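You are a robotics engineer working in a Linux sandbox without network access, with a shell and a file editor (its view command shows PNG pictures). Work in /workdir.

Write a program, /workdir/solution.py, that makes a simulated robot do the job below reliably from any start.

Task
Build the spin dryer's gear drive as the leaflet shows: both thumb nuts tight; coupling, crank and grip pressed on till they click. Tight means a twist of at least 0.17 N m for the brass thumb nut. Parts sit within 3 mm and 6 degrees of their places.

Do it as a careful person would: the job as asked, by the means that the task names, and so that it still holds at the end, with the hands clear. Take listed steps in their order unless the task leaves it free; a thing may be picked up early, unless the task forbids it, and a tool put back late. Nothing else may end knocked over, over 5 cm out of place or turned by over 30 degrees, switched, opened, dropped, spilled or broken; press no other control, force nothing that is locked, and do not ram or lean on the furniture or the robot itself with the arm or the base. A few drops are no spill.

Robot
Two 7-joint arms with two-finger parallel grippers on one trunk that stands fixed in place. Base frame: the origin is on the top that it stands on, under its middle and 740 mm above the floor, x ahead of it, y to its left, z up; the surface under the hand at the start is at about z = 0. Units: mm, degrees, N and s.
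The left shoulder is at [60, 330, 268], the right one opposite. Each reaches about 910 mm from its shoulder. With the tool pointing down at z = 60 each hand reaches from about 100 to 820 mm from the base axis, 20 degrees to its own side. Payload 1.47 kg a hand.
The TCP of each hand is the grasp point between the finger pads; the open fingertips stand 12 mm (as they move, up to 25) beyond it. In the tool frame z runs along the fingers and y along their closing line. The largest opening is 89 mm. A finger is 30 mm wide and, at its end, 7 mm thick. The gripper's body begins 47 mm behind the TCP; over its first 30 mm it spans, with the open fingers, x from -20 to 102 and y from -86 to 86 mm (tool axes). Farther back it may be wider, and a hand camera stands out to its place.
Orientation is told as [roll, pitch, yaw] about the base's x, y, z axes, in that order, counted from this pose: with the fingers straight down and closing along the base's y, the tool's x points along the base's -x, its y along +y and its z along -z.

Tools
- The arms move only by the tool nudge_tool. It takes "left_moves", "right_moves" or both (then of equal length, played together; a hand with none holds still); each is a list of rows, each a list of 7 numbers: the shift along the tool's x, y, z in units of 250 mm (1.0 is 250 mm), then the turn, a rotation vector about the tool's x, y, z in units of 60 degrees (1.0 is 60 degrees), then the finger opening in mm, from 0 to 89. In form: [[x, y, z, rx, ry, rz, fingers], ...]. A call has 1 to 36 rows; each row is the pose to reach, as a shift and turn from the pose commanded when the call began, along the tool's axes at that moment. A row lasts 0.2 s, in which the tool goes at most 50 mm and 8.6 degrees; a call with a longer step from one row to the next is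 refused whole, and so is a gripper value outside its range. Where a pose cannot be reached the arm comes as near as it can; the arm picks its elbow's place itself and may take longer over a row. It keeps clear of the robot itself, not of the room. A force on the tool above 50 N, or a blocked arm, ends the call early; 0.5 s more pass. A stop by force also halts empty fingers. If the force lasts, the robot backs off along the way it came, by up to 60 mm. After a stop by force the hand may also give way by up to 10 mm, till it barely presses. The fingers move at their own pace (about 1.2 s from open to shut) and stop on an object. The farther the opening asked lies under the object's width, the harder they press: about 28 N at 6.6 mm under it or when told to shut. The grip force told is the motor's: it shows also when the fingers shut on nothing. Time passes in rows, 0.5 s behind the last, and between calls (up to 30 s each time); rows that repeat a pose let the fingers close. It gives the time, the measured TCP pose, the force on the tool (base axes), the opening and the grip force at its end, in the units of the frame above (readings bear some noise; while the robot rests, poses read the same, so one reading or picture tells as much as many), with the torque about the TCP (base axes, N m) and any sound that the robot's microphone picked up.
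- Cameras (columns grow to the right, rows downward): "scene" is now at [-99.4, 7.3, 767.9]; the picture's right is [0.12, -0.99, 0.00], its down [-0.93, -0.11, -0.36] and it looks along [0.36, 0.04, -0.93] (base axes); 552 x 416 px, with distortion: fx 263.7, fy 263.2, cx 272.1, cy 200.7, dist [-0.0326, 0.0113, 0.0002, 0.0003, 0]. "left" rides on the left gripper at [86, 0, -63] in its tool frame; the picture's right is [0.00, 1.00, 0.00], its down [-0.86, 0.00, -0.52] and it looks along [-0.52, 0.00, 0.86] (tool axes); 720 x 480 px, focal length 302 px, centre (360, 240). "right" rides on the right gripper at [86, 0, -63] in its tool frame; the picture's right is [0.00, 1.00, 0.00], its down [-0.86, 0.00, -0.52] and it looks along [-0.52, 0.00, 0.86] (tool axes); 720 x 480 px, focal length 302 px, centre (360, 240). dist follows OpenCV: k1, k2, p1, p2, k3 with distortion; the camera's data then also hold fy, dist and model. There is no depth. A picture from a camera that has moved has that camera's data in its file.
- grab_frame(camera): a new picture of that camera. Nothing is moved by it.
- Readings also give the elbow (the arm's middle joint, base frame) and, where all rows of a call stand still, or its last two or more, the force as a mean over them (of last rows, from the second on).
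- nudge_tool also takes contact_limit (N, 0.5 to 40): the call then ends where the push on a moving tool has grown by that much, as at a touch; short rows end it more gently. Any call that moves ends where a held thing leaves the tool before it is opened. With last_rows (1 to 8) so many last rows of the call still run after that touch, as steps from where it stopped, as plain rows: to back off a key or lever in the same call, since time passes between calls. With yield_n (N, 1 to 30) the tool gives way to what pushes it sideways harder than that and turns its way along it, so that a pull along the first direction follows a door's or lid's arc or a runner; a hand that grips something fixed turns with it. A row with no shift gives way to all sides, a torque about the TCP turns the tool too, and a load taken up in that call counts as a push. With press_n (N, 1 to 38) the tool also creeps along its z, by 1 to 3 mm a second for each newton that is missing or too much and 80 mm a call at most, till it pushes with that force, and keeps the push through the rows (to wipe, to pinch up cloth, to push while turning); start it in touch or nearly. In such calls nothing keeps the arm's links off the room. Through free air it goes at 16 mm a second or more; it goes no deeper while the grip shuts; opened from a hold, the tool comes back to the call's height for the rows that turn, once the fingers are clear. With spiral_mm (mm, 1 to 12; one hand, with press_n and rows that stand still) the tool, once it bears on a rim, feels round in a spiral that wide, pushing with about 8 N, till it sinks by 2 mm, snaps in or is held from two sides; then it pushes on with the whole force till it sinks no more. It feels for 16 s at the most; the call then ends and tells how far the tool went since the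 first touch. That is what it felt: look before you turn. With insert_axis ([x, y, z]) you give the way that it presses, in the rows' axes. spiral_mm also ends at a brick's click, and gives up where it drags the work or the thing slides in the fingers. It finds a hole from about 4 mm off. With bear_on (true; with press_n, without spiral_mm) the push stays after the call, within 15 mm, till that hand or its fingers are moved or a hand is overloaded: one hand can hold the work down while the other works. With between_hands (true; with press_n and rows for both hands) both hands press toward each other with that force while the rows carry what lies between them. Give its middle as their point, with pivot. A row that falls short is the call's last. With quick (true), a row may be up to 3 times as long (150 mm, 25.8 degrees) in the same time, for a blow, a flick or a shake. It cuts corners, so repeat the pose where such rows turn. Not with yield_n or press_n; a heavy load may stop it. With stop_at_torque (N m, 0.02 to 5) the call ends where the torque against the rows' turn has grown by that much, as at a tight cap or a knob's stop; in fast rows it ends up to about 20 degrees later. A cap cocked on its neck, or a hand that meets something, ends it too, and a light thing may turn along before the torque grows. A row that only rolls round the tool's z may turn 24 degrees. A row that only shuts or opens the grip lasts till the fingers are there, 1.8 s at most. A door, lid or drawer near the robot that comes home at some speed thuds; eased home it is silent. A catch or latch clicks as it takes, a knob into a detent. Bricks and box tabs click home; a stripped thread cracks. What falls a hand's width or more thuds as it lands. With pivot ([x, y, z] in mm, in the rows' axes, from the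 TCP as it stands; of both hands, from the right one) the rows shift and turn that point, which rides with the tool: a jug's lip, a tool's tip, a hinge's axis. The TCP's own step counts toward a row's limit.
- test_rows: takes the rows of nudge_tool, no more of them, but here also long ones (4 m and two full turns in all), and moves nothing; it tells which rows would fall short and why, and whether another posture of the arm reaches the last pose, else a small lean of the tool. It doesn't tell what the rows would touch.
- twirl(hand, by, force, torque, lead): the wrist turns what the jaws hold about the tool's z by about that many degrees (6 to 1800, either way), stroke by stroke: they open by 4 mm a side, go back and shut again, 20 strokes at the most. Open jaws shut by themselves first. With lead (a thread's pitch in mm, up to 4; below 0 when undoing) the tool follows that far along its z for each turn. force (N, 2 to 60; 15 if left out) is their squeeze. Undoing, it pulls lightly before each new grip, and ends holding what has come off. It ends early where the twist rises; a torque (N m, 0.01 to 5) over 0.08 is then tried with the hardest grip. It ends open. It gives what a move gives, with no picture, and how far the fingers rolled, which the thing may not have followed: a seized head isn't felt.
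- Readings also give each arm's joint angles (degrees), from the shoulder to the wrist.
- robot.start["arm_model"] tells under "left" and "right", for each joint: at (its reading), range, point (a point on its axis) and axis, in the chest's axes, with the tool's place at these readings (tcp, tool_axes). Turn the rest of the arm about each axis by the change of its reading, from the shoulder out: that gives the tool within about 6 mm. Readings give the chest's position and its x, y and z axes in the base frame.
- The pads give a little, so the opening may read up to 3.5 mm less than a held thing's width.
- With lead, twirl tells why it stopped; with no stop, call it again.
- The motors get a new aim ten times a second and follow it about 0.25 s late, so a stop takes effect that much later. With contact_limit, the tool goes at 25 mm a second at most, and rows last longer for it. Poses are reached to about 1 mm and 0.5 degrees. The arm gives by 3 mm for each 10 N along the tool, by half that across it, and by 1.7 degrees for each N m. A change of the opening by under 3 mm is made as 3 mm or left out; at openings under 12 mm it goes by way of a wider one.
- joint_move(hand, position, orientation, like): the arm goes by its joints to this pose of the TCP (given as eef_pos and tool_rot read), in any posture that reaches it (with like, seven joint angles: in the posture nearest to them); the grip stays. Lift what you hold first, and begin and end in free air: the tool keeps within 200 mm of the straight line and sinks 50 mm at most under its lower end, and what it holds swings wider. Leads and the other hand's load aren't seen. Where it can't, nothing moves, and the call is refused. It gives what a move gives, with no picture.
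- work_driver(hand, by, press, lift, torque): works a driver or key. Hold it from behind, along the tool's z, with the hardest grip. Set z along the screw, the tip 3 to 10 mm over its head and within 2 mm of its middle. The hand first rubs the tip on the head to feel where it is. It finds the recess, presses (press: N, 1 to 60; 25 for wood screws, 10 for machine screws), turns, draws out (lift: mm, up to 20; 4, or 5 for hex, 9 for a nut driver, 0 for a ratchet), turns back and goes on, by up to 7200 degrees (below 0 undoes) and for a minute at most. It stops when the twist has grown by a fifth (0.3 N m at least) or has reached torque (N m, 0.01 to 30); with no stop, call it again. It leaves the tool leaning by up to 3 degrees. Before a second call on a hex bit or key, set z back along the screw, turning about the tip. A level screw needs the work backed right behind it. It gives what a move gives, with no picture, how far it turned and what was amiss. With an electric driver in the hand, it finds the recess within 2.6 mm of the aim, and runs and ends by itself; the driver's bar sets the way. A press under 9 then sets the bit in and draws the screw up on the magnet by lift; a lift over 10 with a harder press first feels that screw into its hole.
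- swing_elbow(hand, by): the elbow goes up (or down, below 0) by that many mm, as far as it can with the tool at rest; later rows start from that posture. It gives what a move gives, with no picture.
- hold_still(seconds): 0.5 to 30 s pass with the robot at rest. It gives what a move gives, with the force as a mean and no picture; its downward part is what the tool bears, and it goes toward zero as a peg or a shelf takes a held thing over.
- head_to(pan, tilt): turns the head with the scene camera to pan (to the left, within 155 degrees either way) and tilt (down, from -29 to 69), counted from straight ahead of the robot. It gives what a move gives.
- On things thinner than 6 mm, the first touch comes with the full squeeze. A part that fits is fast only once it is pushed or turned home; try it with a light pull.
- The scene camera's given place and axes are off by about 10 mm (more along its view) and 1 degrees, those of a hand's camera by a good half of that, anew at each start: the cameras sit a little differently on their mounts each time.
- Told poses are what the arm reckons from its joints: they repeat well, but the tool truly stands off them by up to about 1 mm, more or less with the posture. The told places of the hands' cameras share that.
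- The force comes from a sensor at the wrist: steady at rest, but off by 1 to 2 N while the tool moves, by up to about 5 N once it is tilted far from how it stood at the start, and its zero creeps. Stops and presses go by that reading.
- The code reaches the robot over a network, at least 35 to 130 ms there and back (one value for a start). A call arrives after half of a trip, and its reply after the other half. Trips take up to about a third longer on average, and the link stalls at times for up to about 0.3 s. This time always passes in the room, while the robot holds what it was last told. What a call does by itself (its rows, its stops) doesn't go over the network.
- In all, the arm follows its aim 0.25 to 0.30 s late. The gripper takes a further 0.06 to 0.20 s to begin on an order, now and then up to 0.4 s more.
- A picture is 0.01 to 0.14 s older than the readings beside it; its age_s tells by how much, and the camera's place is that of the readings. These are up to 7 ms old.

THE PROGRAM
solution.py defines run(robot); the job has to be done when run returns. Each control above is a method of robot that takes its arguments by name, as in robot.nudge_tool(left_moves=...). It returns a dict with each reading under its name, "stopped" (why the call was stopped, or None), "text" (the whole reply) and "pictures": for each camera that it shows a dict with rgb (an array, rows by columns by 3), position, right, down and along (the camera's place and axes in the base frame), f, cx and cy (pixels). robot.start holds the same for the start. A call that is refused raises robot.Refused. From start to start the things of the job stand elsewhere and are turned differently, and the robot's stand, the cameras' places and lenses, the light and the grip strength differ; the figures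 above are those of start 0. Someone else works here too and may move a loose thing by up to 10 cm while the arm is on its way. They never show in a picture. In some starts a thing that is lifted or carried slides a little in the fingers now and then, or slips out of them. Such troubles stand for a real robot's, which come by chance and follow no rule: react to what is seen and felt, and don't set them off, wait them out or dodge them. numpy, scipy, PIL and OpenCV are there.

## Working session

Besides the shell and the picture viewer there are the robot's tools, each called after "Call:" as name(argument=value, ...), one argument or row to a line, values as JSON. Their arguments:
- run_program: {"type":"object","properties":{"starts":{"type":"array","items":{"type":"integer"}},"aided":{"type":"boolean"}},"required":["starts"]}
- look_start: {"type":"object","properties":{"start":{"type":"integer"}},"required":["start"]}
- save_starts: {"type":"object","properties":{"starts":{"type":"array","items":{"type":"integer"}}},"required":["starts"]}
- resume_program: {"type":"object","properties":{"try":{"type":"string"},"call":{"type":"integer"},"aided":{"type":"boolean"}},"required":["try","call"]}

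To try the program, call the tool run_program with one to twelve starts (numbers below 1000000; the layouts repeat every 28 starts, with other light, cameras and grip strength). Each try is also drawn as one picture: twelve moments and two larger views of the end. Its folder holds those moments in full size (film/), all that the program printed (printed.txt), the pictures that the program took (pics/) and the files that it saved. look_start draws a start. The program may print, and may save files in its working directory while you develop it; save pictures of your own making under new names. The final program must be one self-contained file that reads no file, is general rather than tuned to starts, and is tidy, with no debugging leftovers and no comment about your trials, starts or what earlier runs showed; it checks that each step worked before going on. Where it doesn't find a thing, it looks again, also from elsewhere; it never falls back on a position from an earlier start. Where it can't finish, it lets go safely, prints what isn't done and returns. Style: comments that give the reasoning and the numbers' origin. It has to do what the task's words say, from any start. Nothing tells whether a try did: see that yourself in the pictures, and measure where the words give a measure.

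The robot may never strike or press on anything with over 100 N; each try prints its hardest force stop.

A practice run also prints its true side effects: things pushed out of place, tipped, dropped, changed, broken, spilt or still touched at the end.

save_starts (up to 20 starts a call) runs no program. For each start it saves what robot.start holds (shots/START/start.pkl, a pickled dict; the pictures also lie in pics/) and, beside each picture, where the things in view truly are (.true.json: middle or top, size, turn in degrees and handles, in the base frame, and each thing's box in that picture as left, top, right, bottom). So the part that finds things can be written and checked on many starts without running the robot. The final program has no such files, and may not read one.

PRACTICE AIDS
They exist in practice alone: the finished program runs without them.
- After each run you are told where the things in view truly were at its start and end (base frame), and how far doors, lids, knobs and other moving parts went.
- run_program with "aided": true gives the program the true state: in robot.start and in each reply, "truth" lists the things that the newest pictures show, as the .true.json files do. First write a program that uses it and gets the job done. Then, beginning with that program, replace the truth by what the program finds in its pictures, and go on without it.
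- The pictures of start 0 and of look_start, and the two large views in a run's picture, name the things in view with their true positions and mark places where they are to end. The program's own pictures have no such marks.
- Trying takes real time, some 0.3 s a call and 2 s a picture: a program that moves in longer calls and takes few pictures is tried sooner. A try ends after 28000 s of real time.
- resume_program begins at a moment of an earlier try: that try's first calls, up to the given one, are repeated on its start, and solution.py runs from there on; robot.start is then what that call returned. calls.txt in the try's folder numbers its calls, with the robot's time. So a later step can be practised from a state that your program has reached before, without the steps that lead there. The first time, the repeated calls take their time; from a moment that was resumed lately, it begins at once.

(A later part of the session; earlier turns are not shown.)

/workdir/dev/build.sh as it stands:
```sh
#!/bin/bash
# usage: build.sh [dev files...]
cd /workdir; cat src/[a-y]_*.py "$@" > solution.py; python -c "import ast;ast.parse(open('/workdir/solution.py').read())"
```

```bash
cd /workdir && cat src/e_arm.py src/f_bench.py
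```

```text
# ---------------------------------------------------------------------------------------------
# The arms: kinematics, and balls that stand for their bulk
# ---------------------------------------------------------------------------------------------

SHOULDER = {"left": np.array([60.0, 330, 268]), "right": np.array([60.0, -330, 268])}
SENSE = {"left": -1, "right": 1}  # the left arm counts joints 1, 3, 5 and 7 the other way round
# From each joint to the next with all readings at 0, and the joints' ranges (from arm_model).
LINKS = np.array([(0, 0, 0), (0, 0, 0), (52.5, 0, 293), (-77.5, 0, 342.5), (0, 0, 0), (-76, 0, 97),
                  (0, 0, 149.8)])
LOWEST = np.array([-175, -116, -175, -3, -175, -95, -175.0]) + 4
HIGHEST = np.array([175, 118, 175, 181, 175, 178, 175.0]) - 4
# (joint, x, y, z, radius) in the frame behind that joint, from the right arm's outline in the
# scene camera; the left arm is its mirror image. The last three balls are the wrist.
ARM_BALLS = np.array([(1, 0, -15, 0, 55), (1, 0, 78, 0, 55), (1, 0, 88, 65, 48), (1, 0, 75, 130, 52),
                      (1, 0, 0, 140, 58), (2, 15, 0, 215, 52), (3, 0, 0, 0, 58), (3, 0, -65, 0, 55),
                      (3, -38, -78, 65, 48), (3, -77.5, -62, 130, 52), (3, -77.5, 0, 140, 55),
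                      (4, 0, -10, -130, 48), (4, 0, -62, -115, 45), (4, 0, -72, -55, 42),
                      (4, 0, -62, 0, 48), (5, 0, 0, 0, 52), (5, -76, 0, 0, 52), (5, -76, 0, 60, 45)])
UPPER_ARM, WRIST = slice(0, 5), slice(len(ARM_BALLS) - 3, None)  # the latter with the hand
COLUMNS = {side: Body(cores=[lathe([(65, 0), (65, 85), (52, 115)], *at[:2], 12), drum(52, 0, 200, *at[:2], 12),
                             lathe([(52, 150), (65, 220), (65, 310), (40, 325)], *at[:2], 12)])
           for side, at in SHOULDER.items()}
# The scene camera's post: foot, ball head, clamp plate and the rod that leans back.
POST = Body(cores=[drum(50, 0, 38, n=12), drum(34, 38, 92, n=12), box((-112, 78), (-30, 30), (90, 112)),
                   np.vstack([ring(18, 106, -10, n=8), ring(18, 800, -150, n=8)])])
STAND = [(body, np.eye(4)) for body in (POST, *COLUMNS.values())]


def frames(side, Q):
    """For postures Q: each joint's place, the axes behind it, and the tool's pose."""
    Q = np.radians(np.atleast_2d(Q))
    place, axes = np.tile(SHOULDER[side], (len(Q), 1)), np.tile(np.eye(3), (len(Q), 1, 1))
    places, all_axes = [], []
    for j in range(7):
        about = np.array([0, 1, 0] if j % 2 else [0, 0, SENSE[side]])
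        axes = axes @ Rotation.from_rotvec(Q[:, j, None] * about).as_matrix()
        places.append(place)
        all_axes.append(axes)
        place = place + axes @ LINKS[j]
    tool = np.tile(np.eye(4), (len(Q), 1, 1))
    tool[:, :3, :3], tool[:, :3, 3] = axes * [-1, -1, 1], place
    return np.stack(places, 1), np.stack(all_axes, 1), tool


def swing_to(side, points):
    """The first joint's reading with the arm towards these points."""
    return SENSE[side] * heading((points - SHOULDER[side]).T)


def postures(side, goals):
    """Elbow-up postures for these tool poses, and which of them get there."""
    goals = np.reshape(goals, (-1, 4, 4))
    Q = np.tile([0.0, 10, 0, 115, 0, 55, 0], (len(goals), 1))
    Q[:, 0] = swing_to(side, goals[:, :3, 3] - 200 * goals[:, :3, 2])
    Q[:, 6] = wrap(Q[:, 0] - SENSE[side] * heading(goals[:, :2, 0].T))
    willing = np.array([1, 1, 0.02, 1, 1, 1, 1])  # joint 3 would swing the elbow sideways
    for _ in range(40):
        places, axes, tool = frames(side, Q)
        miss = np.c_[(goals[:, :3, 3] - tool[:, :3, 3]) / 300,
                     Rotation.from_matrix(goals[:, :3, :3] @ tool[:, :3, :3].swapaxes(1, 2)).as_rotvec()]
        A = np.where(np.arange(7)[:, None] % 2, axes[..., 1], SENSE[side] * axes[..., 2])
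        J = np.concatenate([np.cross(A, tool[:, None, :3, 3] - places) / 300, A], 2)
        WJ = J * willing[:, None]
        step = np.degrees(WJ @ np.linalg.solve(J.swapaxes(1, 2) @ WJ + 1e-4 * np.eye(6), miss[..., None]))[..., 0]
        if np.abs(step).max() < 1e-3:
            break
        Q = np.clip(Q + step / np.maximum(1, np.abs(step).max(1, keepdims=True) / 15), LOWEST, HIGHEST)
    return Q, np.abs(miss).max(1) < 1e-3


def hand_balls(opening):
    """(x, y, z, radius) in the tool frame: fingertips, ribs, knuckles, body and camera."""
    half, tip = opening / 2, fingertip(opening)
    balls = [(x, s * (half + y), tip - back, r) for s in (1, -1) for xs, y, back, r in (
        ((-12, -4, 4, 12), 3.5, 4, 4), ((-12, 0, 12), 3.5, 13, 4), ((-8, 8), 6, 20, 8),
        ((-8, 8), 6, 34, 9), ((0,), 16, 56, 20)) for x in xs]
    balls += [(0, s * y, -72, 25) for s in (1, -1) for y in (15, max(half + 17, 40))]
    return np.array(balls + [(45, 0, -72, 22), (82, 0, -70, 23), (0, 0, -110, 48), (0, 0, -150, 45)], float)


def arm_balls(side, Q, hand):
    """The middles (posture, ball, xyz) and the radii of the balls of an arm and its hand."""
    places, axes, tool = frames(side, Q)
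    j = ARM_BALLS[:, 0].astype(int)
    arm = places[:, j] + np.einsum("nbij,bj->nbi", axes[:, j], ARM_BALLS[:, 1:4] * [1, SENSE[side], 1])
    hand_at = tool[:, None, :3, 3] + np.einsum("nij,bj->nbi", tool[:, :3, :3], hand[:, :3])
    return np.concatenate([arm, hand_at], 1), np.r_[ARM_BALLS[:, 4], hand[:, 3]]


class Trouble(Exception):
    """A step did not work."""


class Blocked(Trouble):
    """A hand did not get to where it was sent."""


class Arm:
    """One arm's controls, in poses of the base frame."""

    def __init__(self, robot, side):
        self.robot, self.side = robot, side
        self.clicked = False  # whether a click was heard since this was last reset
        self.read(robot.start)
        self.asked = 89.0  # the opening last asked for
        self.load = None  # (part, its pose in the tool frame)
        self.clear_z = None  # while the hand is down at its work: the height that it came from
        self.told_camera = inv(self.pose) @ told_pose(robot.start["pictures"][side])
        self.camera = self.told_camera  # the camera's true pose in the tool frame, once calibrated
        self.trust = 0.0  # how well the fingers' outline bore that pose out

    def read(self, reply):
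        self.pose = shift(*reply[self.side + "_eef_pos"])
        self.pose[:3, :3] = Rotation.from_euler("xyz", reply[self.side + "_tool_rot"], degrees=True).as_matrix()
        self.pose = self.pose @ TOOL_DOWN
        self.joints = np.array(reply[self.side + "_joint angles"], float)
        self.opening = reply[self.side + "_grip_width"]
        self.force = np.array(reply[self.side + "_force"], float)
        self.torque = np.array(reply[self.side + "_wrist_torque"], float)
        self.stopped = reply["stopped"]
        heard = [line for line in reply["text"].splitlines() if line.startswith("heard")]
        self.clicked |= any(word in line for line in heard for word in ("snap", "click"))

    def play(self, poses, openings=None, **options):
        """One row for each pose; the fingers stay as asked, or take these openings."""
        openings = openings or [self.asked] * len(poses)
        steps = [inv(self.pose) @ T for T in poses]
        rows = [np.r_[D[:3, 3] / 250, turn_of(D) / 60, opening].round(6).tolist()
                for D, opening in zip(steps, openings)]
        self.asked = openings[-1]
        self.read(self.robot.nudge_tool(**{self.side + "_moves": rows}, **options))

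    def line(self, goal, mm=25.0, degrees=8.0, **options):
        """Go straight to goal, with at most these steps a row, and come to rest."""
        D = inv(self.pose) @ goal
        n = int(np.clip(np.ceil(max(norm(D[:3, 3]) / mm, norm(turn_of(D)) / degrees)), 1, 33))
        shares = [(k + 1) / n for k in range(n)] + [1, 1]
        self.play([self.pose @ shift(*s * D[:3, 3]) @ turn(*s * turn_of(D)) for s in shares], **options)

    def go(self, goal, **options):
        """The same, where nothing ought to be in the way."""
        self.line(goal, **options)
        if self.stopped or self.off(goal):
            raise Blocked(f"the {self.side} hand did not get there: {self.stopped or 'out of reach'}")

    def set_fingers(self, opening):
        self.play([self.pose], [opening])

    def joint_move(self, q):
        goal = frames(self.side, q)[2][0]
        angles = Rotation.from_matrix((goal @ TOOL_DOWN)[:3, :3]).as_euler("xyz", degrees=True)
        self.read(self.robot.joint_move(hand=self.side, position=goal[:3, 3].tolist(),
                                        orientation=angles.tolist(), like=q.tolist()))

    def push(self, most, farthest):
        """From a touch, press down with up to that force till it clicks or has gone that far; then ease off.

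        The arm gives by 0.3 mm/N along the tool and 0.15 across. It also bends sideways under a push,
        which would cock the part or turn the crank, so each step gives way to the side force and
        takes back half of the drift.
        A held part is rocked about its foot as well: that takes the friction out of the fit, which
        is about half of the force needed.
        """
        start, free, aim = self.pose, self.force, np.zeros(3)
        for _ in range(18):
            load = self.force - free
            if self.clicked or start[2, 3] - self.pose[2, 3] > farthest or (load[2] > most - 2 and not self.load):
                break
            step = np.r_[np.clip(0.2 * load[:2] + (start - self.pose)[:2, 3] / 2, -1.5, 1.5), -min(0.3 * (most - load[2]), 2.5)]
            goal, rocking = shift(*step) @ self.pose, []
            if self.load and load[2] > most - 6:
                foot = shift(*self.load[1][:3, 3])
                rocking = [goal @ foot @ turn(x=4 * np.sin(k * np.pi / 4)) @ inv(foot) for k in range(1, 16)]
            self.play(rocking + [goal] * 2)
            if self.stopped:
                return
            aim += step
        self.play([shift(*(self.pose - start)[:3, 3] - aim) @ self.pose] * 2)

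    def tighten(self, by, torque):
        """Turn a nut on by that many degrees at the most; the twist that it took, if it stopped."""
        self.read(self.robot.twirl(hand=self.side, by=float(by), torque=torque, lead=1.0))
        self.asked = self.opening
        slipped_at = re.search(r"at about ([\d.]+) N m", self.stopped or "")
        return float(slipped_at[1]) if slipped_at else torque * ("torque asked" in (self.stopped or ""))

    def trace(self, q):
        """Lead the tool along the way that the joints would take to q."""
        n = int(np.abs(q - self.joints).sum() / 3) + 2
        poses = list(frames(self.side, np.linspace(self.joints, q, n))[2][1:])
        for k in range(0, len(poses), 18):
            self.play(poses[k:k + 18])
            if self.stopped:
                return

    def off(self, goal):
        """Whether the tool has stayed clearly short of goal."""
        miss = inv(self.pose) @ goal
        return norm(miss[:3, 3]) > 4 or norm(turn_of(miss)) > 3

    def look(self, picture=None):
        picture = picture or self.robot.grab_frame(camera=self.side)["pictures"][self.side]
        if self.trust < 0.92 and not self.load:
            self.calibrate(View(picture, self.told_camera))
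        tool = told_pose(picture) @ inv(self.told_camera)
        view = View(picture, tool @ self.camera, [(fingers(self.opening), tool)])
        view.tool = tool
        return view

    def calibrate(self, view):
        """Find where the camera truly sits from the outline of the fingers in its picture."""
        body = fingers(self.opening)
        # Its told place is off by about 5 mm and half a degree, which is more than one fit finds.
        guesses = [self.told_camera @ inv(self.camera)] + [shift(*at) for at in box(*[(-6, 6)] * 3)]
        for guess in guesses:
            T = view.fit(body, guess, [5, 5, 5, 0.5, 0.5, 0.5], self.told_camera, reach=30)
            if view.match(body, T) > self.trust:
                self.camera, self.trust = inv(T) @ self.told_camera, view.match(body, T)
            if self.trust > 0.88:
                break

# ---------------------------------------------------------------------------------------------
# The bench: what stands where, and safe ways for the arms between it
# ---------------------------------------------------------------------------------------------

class Part:
    def __init__(self, key):
        self.key, self.kind, self.body = key, KINDS[key], KINDS[key].body
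        self.pose = None  # None while it is in a hand or not found
        self.trail = []  # where it was, or seemed to be, since it was last taken or set down
        self.circled = []  # the places that were looked at from all round since it was lost
        self.lay = None  # its pose when it was last taken
        self.fallen = False  # whether it may have come to rest in an unusual way
        self.placed = False  # whether it is on its pin
        self.done = False
        self.attempts = 0  # at mounting it, since it was last taken
        self.votes = 0j  # how its mark is turned on the base: one pitch is a full turn of this number

    @property
    def last_place(self):
        return self.trail[-1] if self.trail else None

    def lose(self, place, fallen=False):
        self.trail.append(np.array(place))
        self.pose, self.placed, self.circled, self.fallen = None, False, [], self.fallen or fallen


def above(T, by):
    """Backed off from a tool pose, half way between straight up and back along the fingers."""
    way = np.array([0, 0, 1]) - T[:3, 2]
    return shift(*by * way / norm(way)) @ T


def distance(a, b):
    """Between postures, in degrees of the shoulder's swing; the wrist's joints move less bulk."""
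    return norm((a - b) * [1, 1, 1, 0.7, 0.4, 0.4, 0.25], axis=-1)


def sweep(corners):
    """Postures every 2 degrees along a way by the joints."""
    return np.vstack([np.linspace(a, b, int(distance(a, b) / 2) + 2) for a, b in zip(corners, corners[1:])])


def road_map(side):
    """A lattice of postures with the fingers down, and the links between neighbours."""
    reaches, heights = (190, 250, 330, 430, 540, 640), (150, 210, 280, 350, 420)
    ahead, reached = postures(side, [shift(*SHOULDER[side][:2]) @ shift(reach, 0, z) @ turn(x=180)
                                     for reach in reaches for z in heights])
    bearings, rolls = range(-168, 169, 12), range(-150, 151, 60)
    nodes = np.array([[bearing, q[1], 0, q[3], 0, q[5], roll] for bearing in bearings for roll in rolls for q in ahead])
    index = np.arange(len(nodes)).reshape(len(bearings), len(rolls), len(reaches), len(heights))
    links = np.vstack([np.c_[np.delete(index, 0, k).ravel(), np.delete(index, -1, k).ravel()] for k in range(4)])
    return nodes, links[reached[links % len(ahead)].all(1)]


ROADS = {side: road_map(side) for side in SHOULDER}


class Bench:
    ROOMY = 25.0  # mm of air that make a way through the room safe; more earns nothing
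    RISE = 80.0  # from this far above, the hand comes down to its work in a straight line

    def __init__(self, robot):
        self.robot = robot
        self.arms = {side: Arm(robot, side) for side in SHOULDER}
        self.room = Room()
        self.base = Part("base")
        self.parts = [Part(key) for key in ORDER]
        self.rest = []  # (body, pose) of the bridge's rest, once seen
        self.planned = []  # (body, pose) of parts that are taken to be mounted already, for thinking ahead
        self.sectors = {side: (-180, 180) for side in SHOULDER}  # within which each shoulder swings freely
        self.errand = None  # the (side, tool pose) last set out for
        self.shunned = []  # those that proved hard to get to

    def other(self, arm):
        return self.arms["left" if arm.side == "right" else "right"]

    def things(self, but=()):
        found = [(p.body, p.pose) for p in [self.base] + self.parts if p.pose is not None and p not in but]
        return found + self.rest + self.planned

    def hand(self, arm):
        """The balls of a hand as it is now, with its load."""
        balls = hand_balls(max(arm.opening, 12))
        if arm.load:
            part, held = arm.load
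            corners = carry(held, np.vstack([v[::max(1, len(v) // 12)] for v in part.body.lumps]))
            balls = np.vstack([balls, np.c_[corners, np.full(len(corners), 2.0)]])
        return balls

    def air(self, side, Q, hand, but=(), close=False):
        """The air round each ball in each posture; the other arm's column counts, not its links.

        In close work things are known to a millimetre, so air round the fingers counts fourfold.
        """
        middles, radii = arm_balls(side, Q, hand)

        def gaps(things, middles=middles, radii=radii):
            flat = middles.reshape(-1, 3)
            least = np.min([body.distance(carry(inv(T), flat)) for body, T in things], axis=0)
            return least.reshape(middles.shape[:2]) - radii

        air = middles[..., 2] - radii
        # At work the fingertips may all but touch the top; on the way, a part may have been put anywhere.
        air = np.where(radii > 15, 2, 50) * air if close else air - 40
        if self.things(but):
            air = np.minimum(air, gaps(self.things(but)) * (np.where(radii > 15, 2, 4) if close else 1))
        air = np.minimum(air, self.room.distance(middles) - radii)
        air[:, UPPER_ARM] = np.inf  # it stays above all but the leaflet, and far from that
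        air = np.minimum(air, self.room.inside(self.room.walls, middles) - radii)
        air = np.minimum(air, gaps([thing for thing in STAND if thing[0] is not COLUMNS[side]]))
        own = norm(middles[:, WRIST, None] - middles[:, None, UPPER_ARM], axis=-1) - radii[UPPER_ARM]
        air[:, WRIST] = np.min([air[:, WRIST], own.min(2) - radii[WRIST],
                                gaps([(COLUMNS[side], np.eye(4))], middles[:, WRIST], radii[WRIST])], axis=0)
        return air

    def find_sectors(self):
        """From the base, how far each arm can swing before the post or a wall leaves it little room."""
        for side, (nodes, _) in ROADS.items():
            tight = np.setdiff1d(nodes[:, 0], nodes[self.air(side, nodes, hand_balls(50)).min(1) > 18, 0])
            ahead = swing_to(side, self.base.pose[:3, 3])
            self.sectors[side] = tight[tight < ahead - 12].max(initial=-180), tight[tight > ahead + 12].min(initial=180)

    def cut_off(self, side, swings):
        return (swings < self.sectors[side][0]) | (swings > self.sectors[side][1])

    def between(self, side, Q, hand, Q_other, hand_other):
        """The air from each ball of one arm, in each posture, to the other arm in any of its postures."""
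        a, ra = arm_balls(side, Q, hand)
        b, rb = arm_balls("left" if side == "right" else "right", Q_other, hand_other)
        gaps = [KDTree(b[:, sized].reshape(-1, 3)).query(a, distance_upper_bound=300)[0] - rb[sized].max()
                for sized in (rb < 10, (rb >= 10) & (rb < 30), (rb >= 30) & (rb < 50), rb >= 50)]
        return np.min(gaps, axis=0) - ra

    def rate(self, side, goals, opening, but=()):
        """The worth of working at each tool pose: about the air there and on the way down, in mm."""
        Q, reached = postures(side, [above(T, up * self.RISE) for T in goals for up in (0, 0.25, 1)])
        air = np.full(len(Q), -999.0)
        if reached.any():
            air[reached] = self.air(side, Q[reached], hand_balls(opening), but, close=True).min(1)
            # The robot itself keeps its hand 23 mm off its columns.
            middles, radii = arm_balls(side, Q[reached], hand_balls(opening))
            for column in COLUMNS.values():
                gaps = column.distance(middles[:, WRIST].reshape(-1, 3)).reshape(len(middles), -1) - radii[WRIST]
                air[reached] = np.minimum(air[reached], 2 * (gaps.min(1) - 24))
        air = np.minimum(air.reshape(-1, 3).min(1), self.ROOMY)
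        # Prefer joints far from their ends, an arm that isn't stretched and a wrist that is bent.
        ends = np.minimum(Q - LOWEST, HIGHEST - Q)[:, [3, 5, 6]] - [0, 0, 10]
        slack = np.c_[ends, Q[:, 3] - 55, np.abs(Q[:, 5]) - 20].min(1).reshape(-1, 3).min(1)
        ease = np.interp(slack, [-20, 0, 20], [0.1, 0.4, 1]) * np.where(self.cut_off(side, Q[::3, 0]), 0.3, 1)
        worth = np.where(air > 0, air * ease + slack / 100 + 0.3, air)
        for shunned_side, U in self.shunned:
            alike = [side == shunned_side and norm(T[:3, 3] - U[:3, 3]) < 30 and norm(turn_of(inv(U) @ T)) < 35
                     for T in goals]
            worth = np.where(alike, 0.2 * worth - 1, worth)
        return worth

    def route(self, arm, goal=None, parking=None, round_other=True):
        """Postures that lead through free air to the posture goal.

        Or, given what it costs to stay at each posture of the road map, to one of them.
        """
        side, hand, other = arm.side, self.hand(arm), self.other(arm)
        nodes, links = ROADS[side]
        nodes = np.vstack([nodes, arm.joints, arm.joints if goal is None else goal])
        first, last = len(nodes) - 2, len(nodes) - 1

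        def air_round(Q):
            air = self.air(side, Q, hand)
            if round_other:
                air = np.minimum(air, self.between(side, Q, hand, other.joints, self.hand(other)))
            return air, arm_balls(side, Q, hand)[0]

        ends = list(zip(*air_round(nodes[first:])))

        def toll(Q):
            """The factor on a way's length. Its ends may be tight; away from them each ball is to get clear."""
            air, middles = air_round(Q)
            due = np.min([there - 2 + 0.1 * norm(middles - at, axis=2) for there, at in ends], axis=0)
            lack = (np.minimum(due, self.ROOMY) - air).max(1).clip(0)
            return 1 + (lack / 4) ** 2 + 1e5 * (lack > 18)

        def cost(a, b):
            return toll(sweep(nodes[[a, b]])).max() * distance(nodes[a], nodes[b])

        if goal is not None and toll(sweep(nodes[first:])).max() < 1.5:
            return nodes[first:]
        tolls = np.r_[toll(nodes[:first]), 1, 1]
        near = [(end, k) for end in (first, last)[:1 if goal is None else 2]
                for k in np.argsort(distance(nodes[end], nodes[:first]) * tolls[:first])[:20]]
        links = np.vstack([links, near])
        costs = tolls[links].max(1) * distance(*nodes[links.T])
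        known = np.zeros(len(links), bool)
        if goal is None:
            links = np.vstack([links, np.c_[np.full(first, last), np.arange(first)]])
            costs, known = np.r_[costs, parking + 1], np.r_[known, np.ones(first, bool)]
        number = {frozenset(link): k for k, link in enumerate(links.tolist())}
        while True:  # only the links of the best way are looked at closely
            graph = csr_matrix((costs + 1e-6, links.T), (len(nodes),) * 2)
            total, onward = dijkstra(graph, directed=False, indices=last, return_predecessors=True)
            if total[first] > 2e4:
                raise Blocked(f"the {side} arm finds no free way")
            way = [first]
            while way[-1] != last:
                way.append(onward[way[-1]])
            used = [number[frozenset(link)] for link in zip(way, way[1:])]
            if known[used].all():
                break
            for k in [k for k in used if not known[k]]:
                costs[k], known[k] = cost(*links[k]), True
        way, run, short = way[:-1] if goal is None else way, np.cumsum(np.r_[0, costs[used]]), [0]
        while short[-1] < len(way) - 1:  # cut the corners that can be cut
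            a = short[-1]
            short.append(next(b for b in range(len(way) - 1, a, -1)
                              if b == a + 1 or cost(way[a], way[b]) < run[b] - run[a] + 10))
        return nodes[[way[k] for k in short]]

    def make_room(self, arm, Q, enough=35):
        """Move the other arm out of the way of these postures of arm."""
        idle, Q = self.other(arm), np.vstack([arm.joints, Q])

        def apart(P, Q):
            return self.between(idle.side, P, self.hand(idle), Q, self.hand(arm)).min(1)

        if apart(idle.joints, Q) > enough:
            return
        room = apart(ROADS[idle.side][0], Q[np.linspace(0, len(Q) - 1, 12).astype(int)])
        self.follow(idle, self.route(idle, parking=np.interp(room, [10, 15, 50, 150], [1e5, 3000, 60, 0])))
        if apart(idle.joints, Q) < 8:
            raise Blocked(f"the {idle.side} arm can't make room")

    def follow(self, arm, route):
        for goal in route[1:]:
            start = arm.joints
            if np.abs(goal - start).max() < 0.5:
                continue
            # joint_move takes only legs that keep near their straight line.
            legs = int(np.abs((goal - start) / [55, 40, 90, 60, 90, 70, 400]).max()) + 1
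            for q in np.linspace(start, goal, legs + 1)[1:]:
                try:
                    arm.joint_move(q)
                except self.robot.Refused:
                    arm.trace(q)
                if arm.stopped or arm.off(frames(arm.side, q)[2][0]):
                    raise Blocked(f"the {arm.side} arm did not get there: {arm.stopped or 'out of reach'}")

    def travel(self, arm, goal, up=0.0):
        """Go through free air to up above goal, with room made for going on down."""
        self.errand = arm.side, goal
        over, there = postures(arm.side, [above(goal, up), goal])[0]
        route = self.route(arm, over, round_other=False)
        try:
            self.make_room(arm, sweep([*route, there]))
        except Blocked:  # the other arm is cornered: it is enough if it clears the goal
            self.make_room(arm, sweep([over, there]), enough=15)
            route = self.route(arm, over)
        self.follow(arm, route)
```

```bash
cd /workdir && cat src/g_search.py; cat dev/mock.py dev/p7.py dev/p4.sh dev/p4.py dev/x3.py
```

```text
# ---------------------------------------------------------------------------------------------
# Looking round
# ---------------------------------------------------------------------------------------------

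class Lookout(Bench):
    SURE = 0.27  # the least score of a sighting that counts

    def __init__(self, robot):
        super().__init__(robot)
        balls = [arm_balls(side, arm.joints, self.hand(arm)) for side, arm in self.arms.items()]
        self.first_balls = np.vstack([b[0][0] for b in balls]), np.concatenate([b[1] for b in balls])
        self.surveyed = False
        self.range = 130  # how far from its last places a part is expected; it grows while searches fail
        self.mirages = []  # (key, place) of sightings that a close look did not bear out

    def robot_mask(self, view, arm=None):
        """The pixels that the robot takes up in a picture of that arm's camera, or the scene's."""
        mask = np.uint8(view.cover(view.hiding + STAND))
        for one in self.arms.values():
            middles, radii = arm_balls(one.side, one.joints, self.hand(one))
            depths = (middles[0] - view.eye) @ view.pose[:3, 2]
            for pixel, r, depth in list(zip(view.project(middles[0]), radii, depths))[:WRIST.start if one is arm else None]:
                if depth > 1.2 * r and np.abs(pixel).max() < 3000:
                    cv2.circle(mask, tuple(map(int, pixel)), int(1.1 * r * view.f[0] / depth), 1, -1)
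        return mask > 0

    def study(self, arm, picture=None):
        """A hand camera's picture, with the top and the tints worked out."""
        view = arm.look(picture)
        view.blind = self.robot_mask(view, arm)
        self.room.find_top(view, view.blind)
        view.tints = tints(view)
        return view

    def scan_scene(self, picture=None):
        picture = picture or self.robot.grab_frame(camera="scene")["pictures"]["scene"]
        view = View(picture, told_pose(picture))
        self.room.find_top(view, self.robot_mask(view))
        self.room.learn(view)
        self.chart()

    def chart(self):
        if not self.surveyed:  # later, slanting views would only blur the outline
            self.room.outline(self.first_balls)
        self.room.chart(self.things() + STAND)

    def spot(self, view, parts):
        """(score, key, pose) of what a picture shows of these parts, apart from the other things."""
        others = self.things(but=parts)
        if any(p.key == "bridge" for p in parts):
            others = [thing for thing in others if thing[0] is not REST]

        def where(point):
            return self.room.inside(self.room.edges, point) > -10 and norm(point - view.eye) < 680

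        return [(score, key, T) for key, odds in {p.key: 0.9 if p.fallen else 0.75 for p in parts}.items()
                for score, T in sightings(view, key, view.blind, where, odds)
                if score > self.SURE and not overlaps(KINDS[key].body, T, others)]

    def assign(self, seen, parts):
        """Give each of these parts its best sighting at a place of its own; return those that have none."""
        taken, left = [], list(parts)
        # The crank's hub by itself looks much like the spacer, so a larger thing counts for more.
        for _, key, T in sorted(seen, key=lambda one: -one[0] * KINDS[one[1]].body.radius ** 0.25):
            alike = [p for p in left if p.key == key]
            if alike and not overlaps(KINDS[key].body, T, taken):
                part = min(alike, key=lambda p: 0 if p.last_place is None else norm(p.last_place - T[:3, 3]))
                self.settle(part, T)
                taken.append((part.body, T))
                left.remove(part)
        return left

    def settle(self, part, T):
        either_way_up = part.key in ("spacer", "bridge")
        part.pose = part.body.flipped(T, 0) if either_way_up and tilt(T) > 100 else T
        if part.key == "bridge" and part.lay is None and T[2, 3] > 10:
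            self.rest = [(REST, shift(z=-T[2, 3]) @ T)]

    def credit(self, key, T):
        """A sighting counts half where one has been wrong before."""
        return 0.5 if any(key == k and norm(T[:3, 3] - at) < 15 for k, at in self.mirages) else 1

    def viewpoints(self):
        """Cells on the top, and tool poses high over them with how well each would show each cell."""
        cells = self.room.cells[::8, ::8].reshape(-1, 3)
        cells, points = cells[self.room.inside(self.room.edges, cells) > -100] + [0, 0, 10], []
        for side, arm in self.arms.items():
            poses = [shift(*SHOULDER[side][:2]) @ turn(z=a) @ shift(reach, 0, z) @ turn(z=yaw) @ TOOL_DOWN
                     for a in range(-180, 180, 20) for reach in (280, 400, 520, 640) for z in (240, 330)
                     for yaw in range(0, 360, 60)]
            poses = [T for T in poses if self.room.inside(self.room.edges, T[:3, 3]) > 30
                     and self.room.inside(self.room.walls, carry(T, [(0, 0, 0), arm.camera[:3, 3]])).min() > 130]
            for T, q, reached in zip(poses, *postures(side, poses)):
                if reached:
                    x, y, depth = carry(inv(T @ arm.camera), cells).T
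                    # The picture spans 1.19 by 0.79 to each side; the fingers fill its lower middle.
                    shown = (abs(x) < 1.05 * depth) & (y > -0.68 * depth) & (y < np.where(abs(x) > 0.75 * depth, 0.6, 0.08) * depth)
                    points.append((arm, T, q, shown * np.clip((640 - norm([x, y, depth], axis=0)) / 200, 0, 1)))
        return cells, points

    def search(self, views=()):
        """Look from one place after another till all missing parts are found."""
        held = [arm.load[0] for arm in self.arms.values() if arm.load]
        missing = [p for p in [self.base] + self.parts if p.pose is None and p not in held]
        cells, points = self.viewpoints()
        unseen, seen = np.ones(len(cells)), []
        for _ in range(16):
            for part in missing:
                part.pose = None
            for view in views:
                seen += [(score * self.credit(key, T), key, T) for score, key, T in self.spot(view, missing)]
                self.room.learn(view)
            left = self.assign([one for one in seen if one[0] > self.SURE], missing)
            self.chart()
            if not left:
                self.range = 130
                return
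            # A moved or fallen part is near its last place; at first the parts lie round the middle.
            likely = sum(1 / (1 + (norm((cells - at)[:, :2], axis=1) / (self.range if p.trail else 450)) ** 3)
                         for p in left for at in p.trail or [self.room.middle])
            likely *= unseen * (self.room.inside(self.room.edges, cells) > 0)
            arm, shown = self.go_to_look(points, cells, likely)
            unseen *= 1 - 0.9 * shown
            views = [self.study(arm)]
        self.range *= 3
        raise Trouble("not found: " + ", ".join(p.kind.name for p in left))

    def scout(self):
        """Look at what is still unseen round the parts and the shoulders, for the arms need room there."""
        cells, points = self.viewpoints()
        places = [T[:2, 3] for _, T in self.things()] + [at[:2] for at in SHOULDER.values()]
        unseen = np.interp(np.min([norm(cells[:, :2] - at, axis=1) for at in places], axis=0), [200, 400], [1, 0])
        for _ in range(4):
            likely = unseen * (self.room.distance(cells + [0, 0, 220]) < 0)
            if max(point[3] @ likely for point in points) < 8:
                return
            arm, shown = self.go_to_look(points, cells, likely)
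            unseen *= 1 - 0.9 * shown
            self.room.learn(self.study(arm))
            self.chart()

    def go_to_look(self, points, cells, likely):
        """Take a free hand to the viewpoint that shows the most of the likely cells."""
        choices = []
        for arm, T, q, shown in sorted(points, key=lambda point: -point[3] @ likely):
            if not arm.load and self.air(arm.side, q, self.hand(arm)).min() > 20:
                eye = (T @ arm.camera)[:3, 3]
                shown = shown * ~np.any([body.hides(eye, cells, 15) for body, _ in STAND], axis=0)
                choices.append((shown @ likely / (1 + np.abs(q - arm.joints)[:6].max() / 300), arm, T, shown))
                if len(choices) == 80:
                    break
        for _, arm, T, shown in sorted(choices, key=lambda choice: -choice[0]):
            try:
                self.travel(arm, T)
                return arm, shown
            except Trouble:
                continue
        raise Trouble("no hand can get anywhere to look")

    def circle(self, place):
        """Pictures of a place from up to four sides."""
        poses = [shift(*place[:2], z) @ turn(z=yaw) @ shift(-back) @ TOOL_DOWN
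                 for yaw in range(0, 360, 30) for z, back in ((170, 50), (240, 20))]
        choices = [(arm, T, q) for side, arm in self.arms.items()
                   for T, q, worth in zip(poses, postures(side, poses)[0], self.rate(side, poses, 50)) if worth > 10]
        views = []
        while choices and len(views) < 4:
            choices.sort(key=lambda choice: distance(choice[2], choice[0].joints) + choice[1][2, 3])
            arm, T, _ = choices.pop(0)
            try:
                self.travel(arm, T)
            except Trouble:
                continue
            views.append(self.study(arm))
            choices = [choice for choice in choices if choice[1][:3, 0] @ T[:3, 0] < 0.3]
        if len(views) < 2:
            raise Trouble("there is no room to look from several sides")
        return views

    def survey(self):
        self.scan_scene(self.robot.start["pictures"]["scene"])
        views = [self.study(arm, self.robot.start["pictures"][side]) for side, arm in self.arms.items()]
        for view in views:
            self.room.learn(view)
        self.chart()
        for arm in self.arms.values():
            arm.set_fingers(50)  # narrower fingers hide less, and need less room
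        try:
            self.search(views)
        except Trouble:  # a missing part is looked for again when its turn comes
            if self.base.pose is None:
                self.search()
        self.scan_scene()
        self.scout()
        self.surveyed = True
        self.find_sectors()
        self.look_at_base()

    def look_at_base(self):
        """Measure the base from close by; only its pins tell its two ends apart."""
        poses = [shift(*self.base.pose[:2, 3], 150) @ turn(z=yaw) @ shift(x=20) @ TOOL_DOWN
                 for yaw in heading(self.base.pose[:, 0]) + np.array([60, 90, 120, 240, 270, 300])]
        choices = [(worth, side, T) for side, arm in self.arms.items()
                   for worth, T in zip(self.rate(side, poses, arm.opening), poses)]
        for _, side, T in sorted(choices, key=lambda choice: -choice[0])[:6]:
            try:
                self.travel(self.arms[side], T)
            except Trouble:
                continue
            view, others = self.arms[side].look(), self.things([self.base])
            U = view.fit(BASE, self.base.pose, [5, 5, 0, 0, 0, 3], others=others, reach=15)
            ends = [view.fit(FITTINGS, U @ turn(z=a), [1, 1, 0, 0, 0, 1], others=others) for a in (0, 180)]
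            pins = [view.match(PINS, U, others) for U in ends]
            if max(pins) > min(pins) + 0.1:
                self.base.pose = ends[np.argmax(pins)]
                return
        raise Trouble("the base can't be made out")


def overlaps(body, T, things):
    """Whether a body stands where one of these things is."""
    middles = carry(T, [v.mean(0) for v in body.lumps])
    return any(other.distance(carry(inv(U), middles)).min() < 3
               or body.distance(carry(inv(T) @ U, [v.mean(0) for v in other.lumps])).min() < 3 for other, U in things)
# kinematic dry run of the planner on all layouts
exec(open('/workdir/dev/dv.py').read()); exec(open('/workdir/dev/truth.py').read().split("if __name__")[0])
NAMES={'red pinion':'pinion','white double gear':'white','black spacer':'spacer','yellow crank gear':'yellow','silver bridge plate':'bridge','brass thumb nut':'nut','green coupling':'coupling','grey crank':'crank','black crank grip':'grip'}
B=pickle.load(open('/workdir/dev/bases.pkl','rb')); OUT=[]
def jm(s,q): s.joints=np.array(q); s.pose=frames(s.side,q)[2][0]; s.stopped=None; s.moves=getattr(s,'moves',0)+1
def play(s,poses,openings=None,**o):
    q,ok=postures(s.side,poses[-1]); q=q[0]; q[6]=s.joints[6]+wrap(q[6]-s.joints[6]); s.joints=q; s.pose=frames(s.side,q)[2][0]; s.stopped=None
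    if openings: s.asked=s.opening=openings[-1]
Arm.joint_move=jm; Arm.play=play; Arm.look=lambda s,p=None:None
class Mock(Fitter):
    def find_again(s,*a,**k): pass
    def put(s,arm,place): part,h=arm.load; s.come_over(arm,place@inv(h)); arm.go(place@inv(h)); part.pose=place if tilt(place)>part.kind.rights else shift(*place[:2,3])@turn(z=heading(place[:,0])); arm.load=None; s.leave(arm)
    def regard_load(s,*a): pass
    def take(s,arm,part,G,w,o):
        OUT.append('%s%.0f'%(arm.side[0],s.rate(arm.side,[part.pose@G],o,[part])[0])+('' if G[2,2]<-.99 else '/%.0f'%(180-tilt(G))))
        s.reach_for(arm,part,part.pose@G,o); arm.opening=w; arm.asked=0; arm.load=part,inv(G); part.lay=part.pose; part.lose(part.pose[:3,3]); s.leave(arm)
    def mount(s,arm,spin):
        part,h=arm.load; T=s.seat(part)@turn(z=spin); OUT.append('M%.0f'%s.rate(arm.side,[T@inv(h)],arm.opening+8)[0])
        s.come_over(arm,T@inv(h)); arm.go(T@inv(h)); arm.load=None; part.pose=T; part.placed=True; arm.set_fingers(arm.opening+8)
        if part.key=='nut': OUT.append('s%d'%np.ptp(s.free_rolls(arm,part,34)))
        s.leave(arm); part.done=True
    def scout(s): pass
    def drag(s,p):
        T=p.pose; Fitter.drag(s,p); p.pose=shift(*(p.last_place-carry(T,p.body.middle))*[1,1,0])@T; OUT.append('DRAG'+s.errand[0][0]+str((p.pose-T)[:2,3].round()))
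    def search(s,*a): raise SystemError
def mock(st):
    class R:
        class Refused(Exception): pass
    R.start=pickle.load(open(f'/workdir/shots/{st}/start.pkl','rb')); b=Mock(R); b.base.pose,edges,_,_=B[st]; c=b.room.cells
    b.room.height[Room.inside(edges,c)>0]=0; nuts=[5,6]
    for t in truth(st):
        k=NAMES.get(t['name']); F=shift(*t['centre'][:2])@turn(z=t['yaw']); L=carry(inv(F),c)
        if 'leaflet' in t['name']: b.room.height=np.maximum(b.room.height,np.where((abs(L[...,0])<220)&(L[...,1]>-105),np.clip((L[...,1]+110)*3.5,0,280),0))
        elif 'bin' in t['name']: b.room.height[(abs(L[...,0])<70)&(abs(L[...,1])<100)]=170
        elif k:
            p=b.parts[nuts.pop()] if k=='nut' else b.part(k); K=KINDS[k]
            T=turn(z=t['yaw']+{'crank':180,'grip':90}.get(k,0))@K.rests[st%2 if k=='crank' else 0]; m=carry(T,K.body.middle)
            p.pose=shift(*(np.array(t['centre'][:2])-m[:2]))@T
            if k=='bridge': b.rest=[(REST,shift(z=-14)@p.pose)]
    b.room.height=b.room.height.astype(np.float32); b.chart()
    for a in b.arms.values(): a.opening=50
    return b
# every kind in every rest: does the plan end in a mount?
exec(open('/workdir/dev/mock.py').read())
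st=int(sys.argv[1]); b=mock(st); b.find_sectors(); rng=np.random.default_rng(st)
for a in b.arms.values(): a.opening=50
for p in b.parts:
    if p.pose is None: p.pose=b.seat(p)@turn(z=b.spins(p)[0]); p.placed=True; continue
    home=carry(p.pose,p.body.middle); extra={'nut':[38],'crank':[103,-103,30],'bridge':[25]}.get(p.key,[])
    rests=p.kind.rests[1:]+[shift(z=-carry(turn(x=a),p.body.points)[:,2].min())@turn(x=a) for a in extra]
    if p.key=='bridge': home=b.spots(p,['left','right'])[0][:3,3]
    for R in rests:
        T=turn(z=rng.uniform(0,360))@R; p.pose=shift(*(home-carry(T,p.body.middle))[:2])@T; p.placed=p.done=False; p.fallen=True; OUT.clear(); b.shunned=[]
        for k in range(10):
            try: b.advance(p)
            except Trouble as e: OUT.append("[%s]"%str(e)[4:30]); b.shunned.append(b.errand); [b.leave(a) for a in b.arms.values()]
            except Exception as e: OUT.append(repr(e)[:30]); break
            if p.done: break
        for a in b.arms.values(): a.load=None
        print(st,p.key,'%.0f'%tilt(R),*OUT,'' if p.done else 'FAIL',flush=True)
    p.pose=b.seat(p)@turn(z=b.spins(p)[0]); p.placed=True
#!/bin/bash
cd /workdir; export OMP_NUM_THREADS=1 OPENBLAS_NUM_THREADS=1
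echo "$@" | tr ' ' '\n' | xargs -P2 -n1 timeout 200 python dev/p4.py 2>&1 | sort -n | cut -c1-330
exec(open('/workdir/dev/mock.py').read())
for st in map(int,sys.argv[1:]):
    b=mock(st); OUT.clear(); t0=time.time()
    b.find_sectors()
    for p in b.parts[1:]:
        n=len(OUT); b.attempt(b.free_up,p); b.let_go()
        if len(OUT)>n: OUT.append('<'+p.key[:2])
    for p in b.parts:
        b.shunned=[]; OUT.append('|'+p.key[:2])
        if p.pose is None: p.pose=b.seat(p)@turn(z=b.spins(p)[0]); p.placed=True; continue
        for k in range(9):
            try: b.advance(p)
            except Trouble as e:
                if OUT[-1]!="[%s]"%str(e)[4:30]: OUT.append("[%s]"%str(e)[4:30])
                b.shunned.append(b.errand); [b.leave(a) for a in b.arms.values()]
            if p.done: break
        else:
            OUT.append('FAIL'); p.pose=b.seat(p)@turn(z=b.spins(p)[0]); p.placed=True
            for a in b.arms.values(): a.load=None
    print(st,' '.join(OUT),'%.0fs'%(time.time()-t0),flush=True)

import traceback
exec(open('/workdir/dev/draw.py').read())
def show(T): return 'None' if T is None else f'{T[:3,3].round(1)} y{heading(T[:,0]):.1f} t{tilt(T):.1f}'
N=[0]
def save(b,v,items,name,others=()):
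    name=f'{b.robot.n:03d}_{name}'
    try: tile([draw(v,items,3,20,others=others),draw(v,items,3,20,others=others,dots=False)],name+'.png')
    except Exception as e: log('draw',e)
    pickle.dump(dict(rgb=v.rgb,pose=v.pose,tool=v.tool,side=[k for k,a in b.arms.items() if getattr(a,'view',None) is v][0] if any(getattr(a,'view',None) is v for a in b.arms.values()) else None,items=[T for _,T in items],opening=[a.opening for a in b.arms.values()],all=[(p.key,p.pose,p.placed) for p in [b.base]+b.parts]),open(name+'.pkl','wb'))
def truth(b,part,T):
    if not b.robot.truth or T is None: return ''
    c=carry(T,part.body.middle)
    ts=[t for t in b.robot.truth if NAMES.get(t['name'])==part.key]
    if not ts: return 'TRUTH unseen'
    t=min(ts,key=lambda t:norm(np.array(t['centre'])-c))
    return f"TRUTH d{(c-np.array(t['centre'])).round(1)} y{t['yaw']} t{t['tilt']} z{t['foot_top_z']}"
_look=Arm.look
def look(s,picture=None):
    s.view=_look(s,picture); return s.view
Arm.look=look
_print=print
def print(*a,**k):
    _print(*a,**k)
    if 'file' not in k: _print('!!',*a,file=LOG,flush=True)
class Dev(Fitter):
    def find_again(s,view,part,first):
        T0=part.pose
        if part.placed: return super().find_again(view,part,first)
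        try: super().find_again(view,part,first)
        finally:
            T=T0 if part.pose is None else part.pose; o=s.things([part])
            log('  seen',part.key,show(part.pose),'d',(T-T0)[:2,3].round(1),'m%.2f'%view.match(part.body,T,o),truth(s,part,T)); save(s,view,[(part.body,T)],part.key+'_seen',o)
    def take(s,arm,part,G,width,opening):
        log('TAKE',part.key,arm.side,G[:3,3].round(1),'lean %.0f'%(180-tilt(G)),'rate %.1f'%s.rate(arm.side,[part.pose@G],opening,[part])[0],'cpu %.0f'%time.process_time())
        super().take(arm,part,G,width,opening); h=arm.load[1]; T=arm.view.tool@h
        log('  held',h[:3,3].round(1),'m%.2f'%arm.view.match(part.body,T),truth(s,part,T)); save(s,arm.view,[(part.body,T)],part.key+'_shut')
    def regard_load(s,arm,view):
        part,h0=arm.load
        try: T=super().regard_load(arm,view)
        except Trouble: save(s,view,[(part.body,view.tool@h0)],part.key+'_loadbad'); log(truth(s,part,view.tool@h0)); raise
        log('  load',arm.load[1][:3,3].round(1),turn_of(arm.load[1]@inv(h0)).round(1),'m%.2f'%view.match(part.body,T),truth(s,part,T)); save(s,view,[(part.body,T)],part.key+'_load'); return T
    def regard_base(s,view,hiding=()):
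        super().regard_base(view,hiding); log('  base',show(s.base.pose),'m%.2f'%view.match(FITTINGS,s.base.pose,[*hiding,*s.things([s.base])]),' '.join(f'{p.key}:{s.mark_spin(p.key):.0f}({abs(p.votes):.2f})' for p in s.parts if p.placed and p.kind.mark))
    def regard_crank(s,view,hiding):
        super().regard_crank(view,hiding); c=s.part('crank'); log('  crank',show(inv(s.seat(c))@c.pose),'m%.2f'%view.match(c.body,c.pose,hiding)); save(s,view,[(c.body,c.pose)],'crank_on',hiding)
    def mount(s,arm,spin):
        part=arm.load[0]; log('MOUNT',part.key,'spin %.0f'%spin,'rate %.1f'%s.rate(arm.side,[s.seat(part)@turn(z=spin)@inv(arm.load[1])],arm.opening+8)[0]); super().mount(arm,spin)
    def insert(s,arm,z,slack):
        p=arm.pose; log('  insert to z %.1f'%z); super().insert(arm,z,slack); log('  gap %.1f'%(arm.pose[2,3]-z),'side',(arm.pose-p)[:2,3].round(1))
    def set_down(s,arm,side): log('SETDOWN',arm.load[0].key,side); super().set_down(arm,side)
    def inspect(s,view,part):
        T0=part.pose
        try: return super().inspect(view,part)
        finally:
            T=T0 if part.pose is None else part.pose; o=s.things([part])
            log('  INSPECT',part.key,show(inv(s.seat(part))@T),'m%.2f'%view.match(part.body,T,o),truth(s,part,T)); save(s,view,[(part.body,T)],part.key+'_after',o)
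    def screw(s,nut): log('SCREW'); super().screw(nut)
    def press(s,part): log('PRESS',part.key); super().press(part)
    def search(s,views=()):
        s.searches=getattr(s,'searches',0)+1
        if s.searches>CAP-5: raise RuntimeError('too many searches')
        log('SEARCH'); super().search(views); log('  found',' '.join(p.key+str(p.pose[:2,3].round())+('' if tilt(p.pose)<5 else 't%.0f'%tilt(p.pose)) for p in [s.base]+s.parts if p.pose is not None and not p.placed))
    def attempt(s,step,*a):
        r=super().attempt(step,*a); s.troubles=getattr(s,'troubles',0)+bool(r)
        if s.troubles>CAP: raise RuntimeError('too many troubles')
        return r
    def drag(s,part): log('DRAG',part.key); super().drag(part)
    def aim_crank(s): log('AIM'); super().aim_crank()
    def circle(s,place):
        log('CIRCLE',place.round()); views=super().circle(place); s.circ=(views,place,s.things()); return views
_fs=free_sightings
def free_sightings(views,kind,near,others,on_top):
    t0=time.process_time(); res=_fs(views,kind,near,others,on_top); score,T=max(res,key=lambda o:o[0],default=(0,None)); b=BENCH[0]; part=b.part(kind)
    log('  FREE',kind,'%.2f'%score,show(T),'on base',show(None if T is None else inv(b.base.pose)@T),truth(b,part,T),'%.0fs'%(time.process_time()-t0))
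    name=f'{b.robot.n:03d}_{kind}_free'
    pickle.dump(dict(views=[(cv2.imencode('.png',v.rgb)[1],v.pose,v.tool,v.f,v.centre,np.packbits(v.blind),np.packbits(v.top)) for v in views],kind=kind,near=near,on_top=on_top,T=T,truth=b.robot.truth,
        things=[(p.key,p.pose) for p in [b.base]+b.parts if p.pose is not None]+[('rest',U) for _,U in b.rest]),open(name+'.pkl','wb'))
    if T is not None: tile([draw(v,[(part.body,T)],2,40,others=others) for v in views],name+'.png')
    return res
BENCH=[]; CAP=14
def run(robot):
    robot=Spy(robot); b=Dev(robot); BENCH.append(b)
    try: b.build(); b.let_go()
    except Exception: print('\n'.join(l for l in traceback.format_exc().split('\n') if '^^' not in l)[-500:])
    print('done:',sum(p.done for p in b.parts),'cpu %.0f'%time.process_time(),'trust',np.array([a.trust for a in b.arms.values()]))
```

```bash
cd /workdir && dev/build.sh && wc solution.py && python -c "import solution" && nproc && cat dev/x_common.py && cat dev/p5.py
```

```text
  2115  14247 112043 solution.py
2

# ---- development only
import pickle,time,os
np.set_printoptions(precision=2,suppress=True,linewidth=170)
NAMES={'red pinion':'pinion','white double gear':'white','black spacer':'spacer','yellow crank gear':'yellow','silver bridge plate':'bridge','brass thumb nut':'nut','green coupling':'coupling','grey crank':'crank','black crank grip':'grip'}
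LOG=open('log.txt','w')
def log(*a): print(*a,file=LOG,flush=True)
def _pack(r):
    r=dict(r); r['pictures']={k:{**p,'rgb':cv2.imencode('.png',p['rgb'],[cv2.IMWRITE_PNG_COMPRESSION,1])[1]} for k,p in (r.get('pictures') or {}).items()}; return r
def _unpack(r):
    if isinstance(r,str): return r
    r=dict(r); r['pictures']={k:{**p,'rgb':cv2.imdecode(p['rgb'],1)} for k,p in r['pictures'].items()}; return r
def tape(folder):
    out=[]
    with open(folder+'/tape.pkl','rb') as f:
        while True:
            try: out.append(pickle.load(f))
            except EOFError: return out
class Spy:
    """Logs and records calls; with /workdir/dev/resume.txt ('folder call') the first calls come from that try's tape."""
    def __init__(s,r,old=None):
        s.r=r; s.Refused=r.Refused; s.n=0; s.old=old or []; s.out=open('tape.pkl','wb')
        if old is None and 'arm_model' not in r.start or old is None and r.start['time_s']>0:
            folder,n=open('/workdir/dev/resume.txt').read().split(); s.old=tape('/workdir/runs/'+folder)[:int(n)+1]
        s.start=_unpack(s.old[0][1]) if s.old else r.start
        s.truth=s.start.get('truth'); pickle.dump(('start',_pack(s.start)),s.out)
    def __getattr__(s,name):
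        def call(**kw):
            s.n+=1; f1=lambda v:' '.join('%g'%x for x in np.round(np.ravel(v),1)+0.)
            short=' '.join(f'{k[0]}{len(v)}[{f1(np.array(v[-1])*[250,250,250,60,60,60,1])}]' if k.endswith('_moves') else f'{k}={f1(v) if isinstance(v,list) else v}' for k,v in kw.items() if k not in('like','position','orientation'))
            if s.n<len(s.old):
                if s.old[s.n][0]!=name: log('TAPE MISMATCH',s.n,name,s.old[s.n][0]); raise SystemExit('tape mismatch')
                r=_unpack(s.old[s.n][1])
            else:
                try: r=getattr(s.r,name)(**kw)
                except s.Refused as x: r=str(x)
            pickle.dump((name,r if isinstance(r,str) else _pack(r)),s.out); s.out.flush()
            if isinstance(r,str): log('#%d'%s.n,name,short,kw.get('position'),kw.get('orientation'),'REFUSED',r); raise s.Refused(r)
            if r.get('truth'): s.truth=r['truth']
            h=kw.get('hand') or ('left' if 'left_moves' in kw else 'right')
            if 'time_s' in r:
                extra=[l for l in r['text'].split('\n') if not l.startswith(('time_s','left_','right_','chest','head pan','left joints allow','right joints allow')) and l!=r['stopped']]
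                st=(r['stopped'] or '').replace('the force on the tool changed by as much as was asked','touch').split('; the commanded pose')[0].replace('stopped in ','')
                log('#%d'%s.n,name[:5],short,'| t%.0f'%r['time_s'],f1(r[h+'_eef_pos']),'/',f1(r[h+'_tool_rot']),'F',f1(r[h+'_force']),'Tz',r[h+'_wrist_torque'][2],'w',r[h+'_grip_width'],r[h+'_grip_force'],('q '+f1(np.round(r[h+'_joint angles']))) if name=='joint_move' else '','STOP '+st if st else '',' | '.join(extra)[:500])
            else: log('#%d'%s.n,name[:5],short,r['text'][:300] if name!='grab_frame' else '')
            return r
        return call
exec(open('/workdir/dev/mock.py').read())
def why(b,side,T,opening,but):
    Q,ok=postures(side,[above(T,u*80) for u in (0,.25,1)])
    if not ok.all(): return 'unreach'+str(ok.astype(int))+str(Q[0].round())
    m,r=arm_balls(side,Q,hand_balls(opening)); flat=m.reshape(-1,3)
    g=lambda th:(np.min([bd.distance(carry(inv(U),flat)) for bd,U in th],axis=0).reshape(m.shape[:2])-r)
    own=norm(m[:,WRIST,None]-m[:,None,UPPER_ARM],axis=-1)-r[UPPER_ARM]
    m2,r2=arm_balls(side,Q,hand_balls(89))
    d=dict(top=(m[...,2]-r).min(),things=g(b.things(but))[:,5:].min(),room=(b.room.distance(m)-r)[:,5:].min(),wall=(b.room.inside(b.room.walls,m)-r).min(),stand=g([t for t in STAND if t[0] is not COLUMNS[side]]).min(),own=(own.min(2)-r[WRIST]).min(),
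      col=min((c.distance(m2[:,WRIST].reshape(-1,3)).reshape(3,-1)-r2[WRIST]).min() for c in COLUMNS.values())-20)
    return ' '.join(f'{k}{v:.0f}' for k,v in d.items() if v<8)+' q'+str(Q[0].round())
if __name__=='__main__':
  for st,key in ((10,'coupling'),(13,'grip'),(24,'grip')):
    b=mock(st); p=b.part(key); print(st,key,p.pose[:3,3].round(),p.pose[:3,2].round(2))
    for side in ('left','right'):
        res=[]
        for w,H,D in all_grasps(p,False):
            for G in H: res.append((why(b,side,p.pose@G,w+16,b.parts),(p.pose@G)[:3,2].round(1),(p.pose@G)[:3,0].round(1),w))
        rr=[r for r in res if 'unreach' not in r[0]]; print(side,len(res),len(rr))
        sc=lambda r:-min([8]+[int(x) for x in re.findall(r'[a-z](-?\d+)',r[0])])
        for r in sorted(rr,key=sc)[:5]: print('   ',*r)
```

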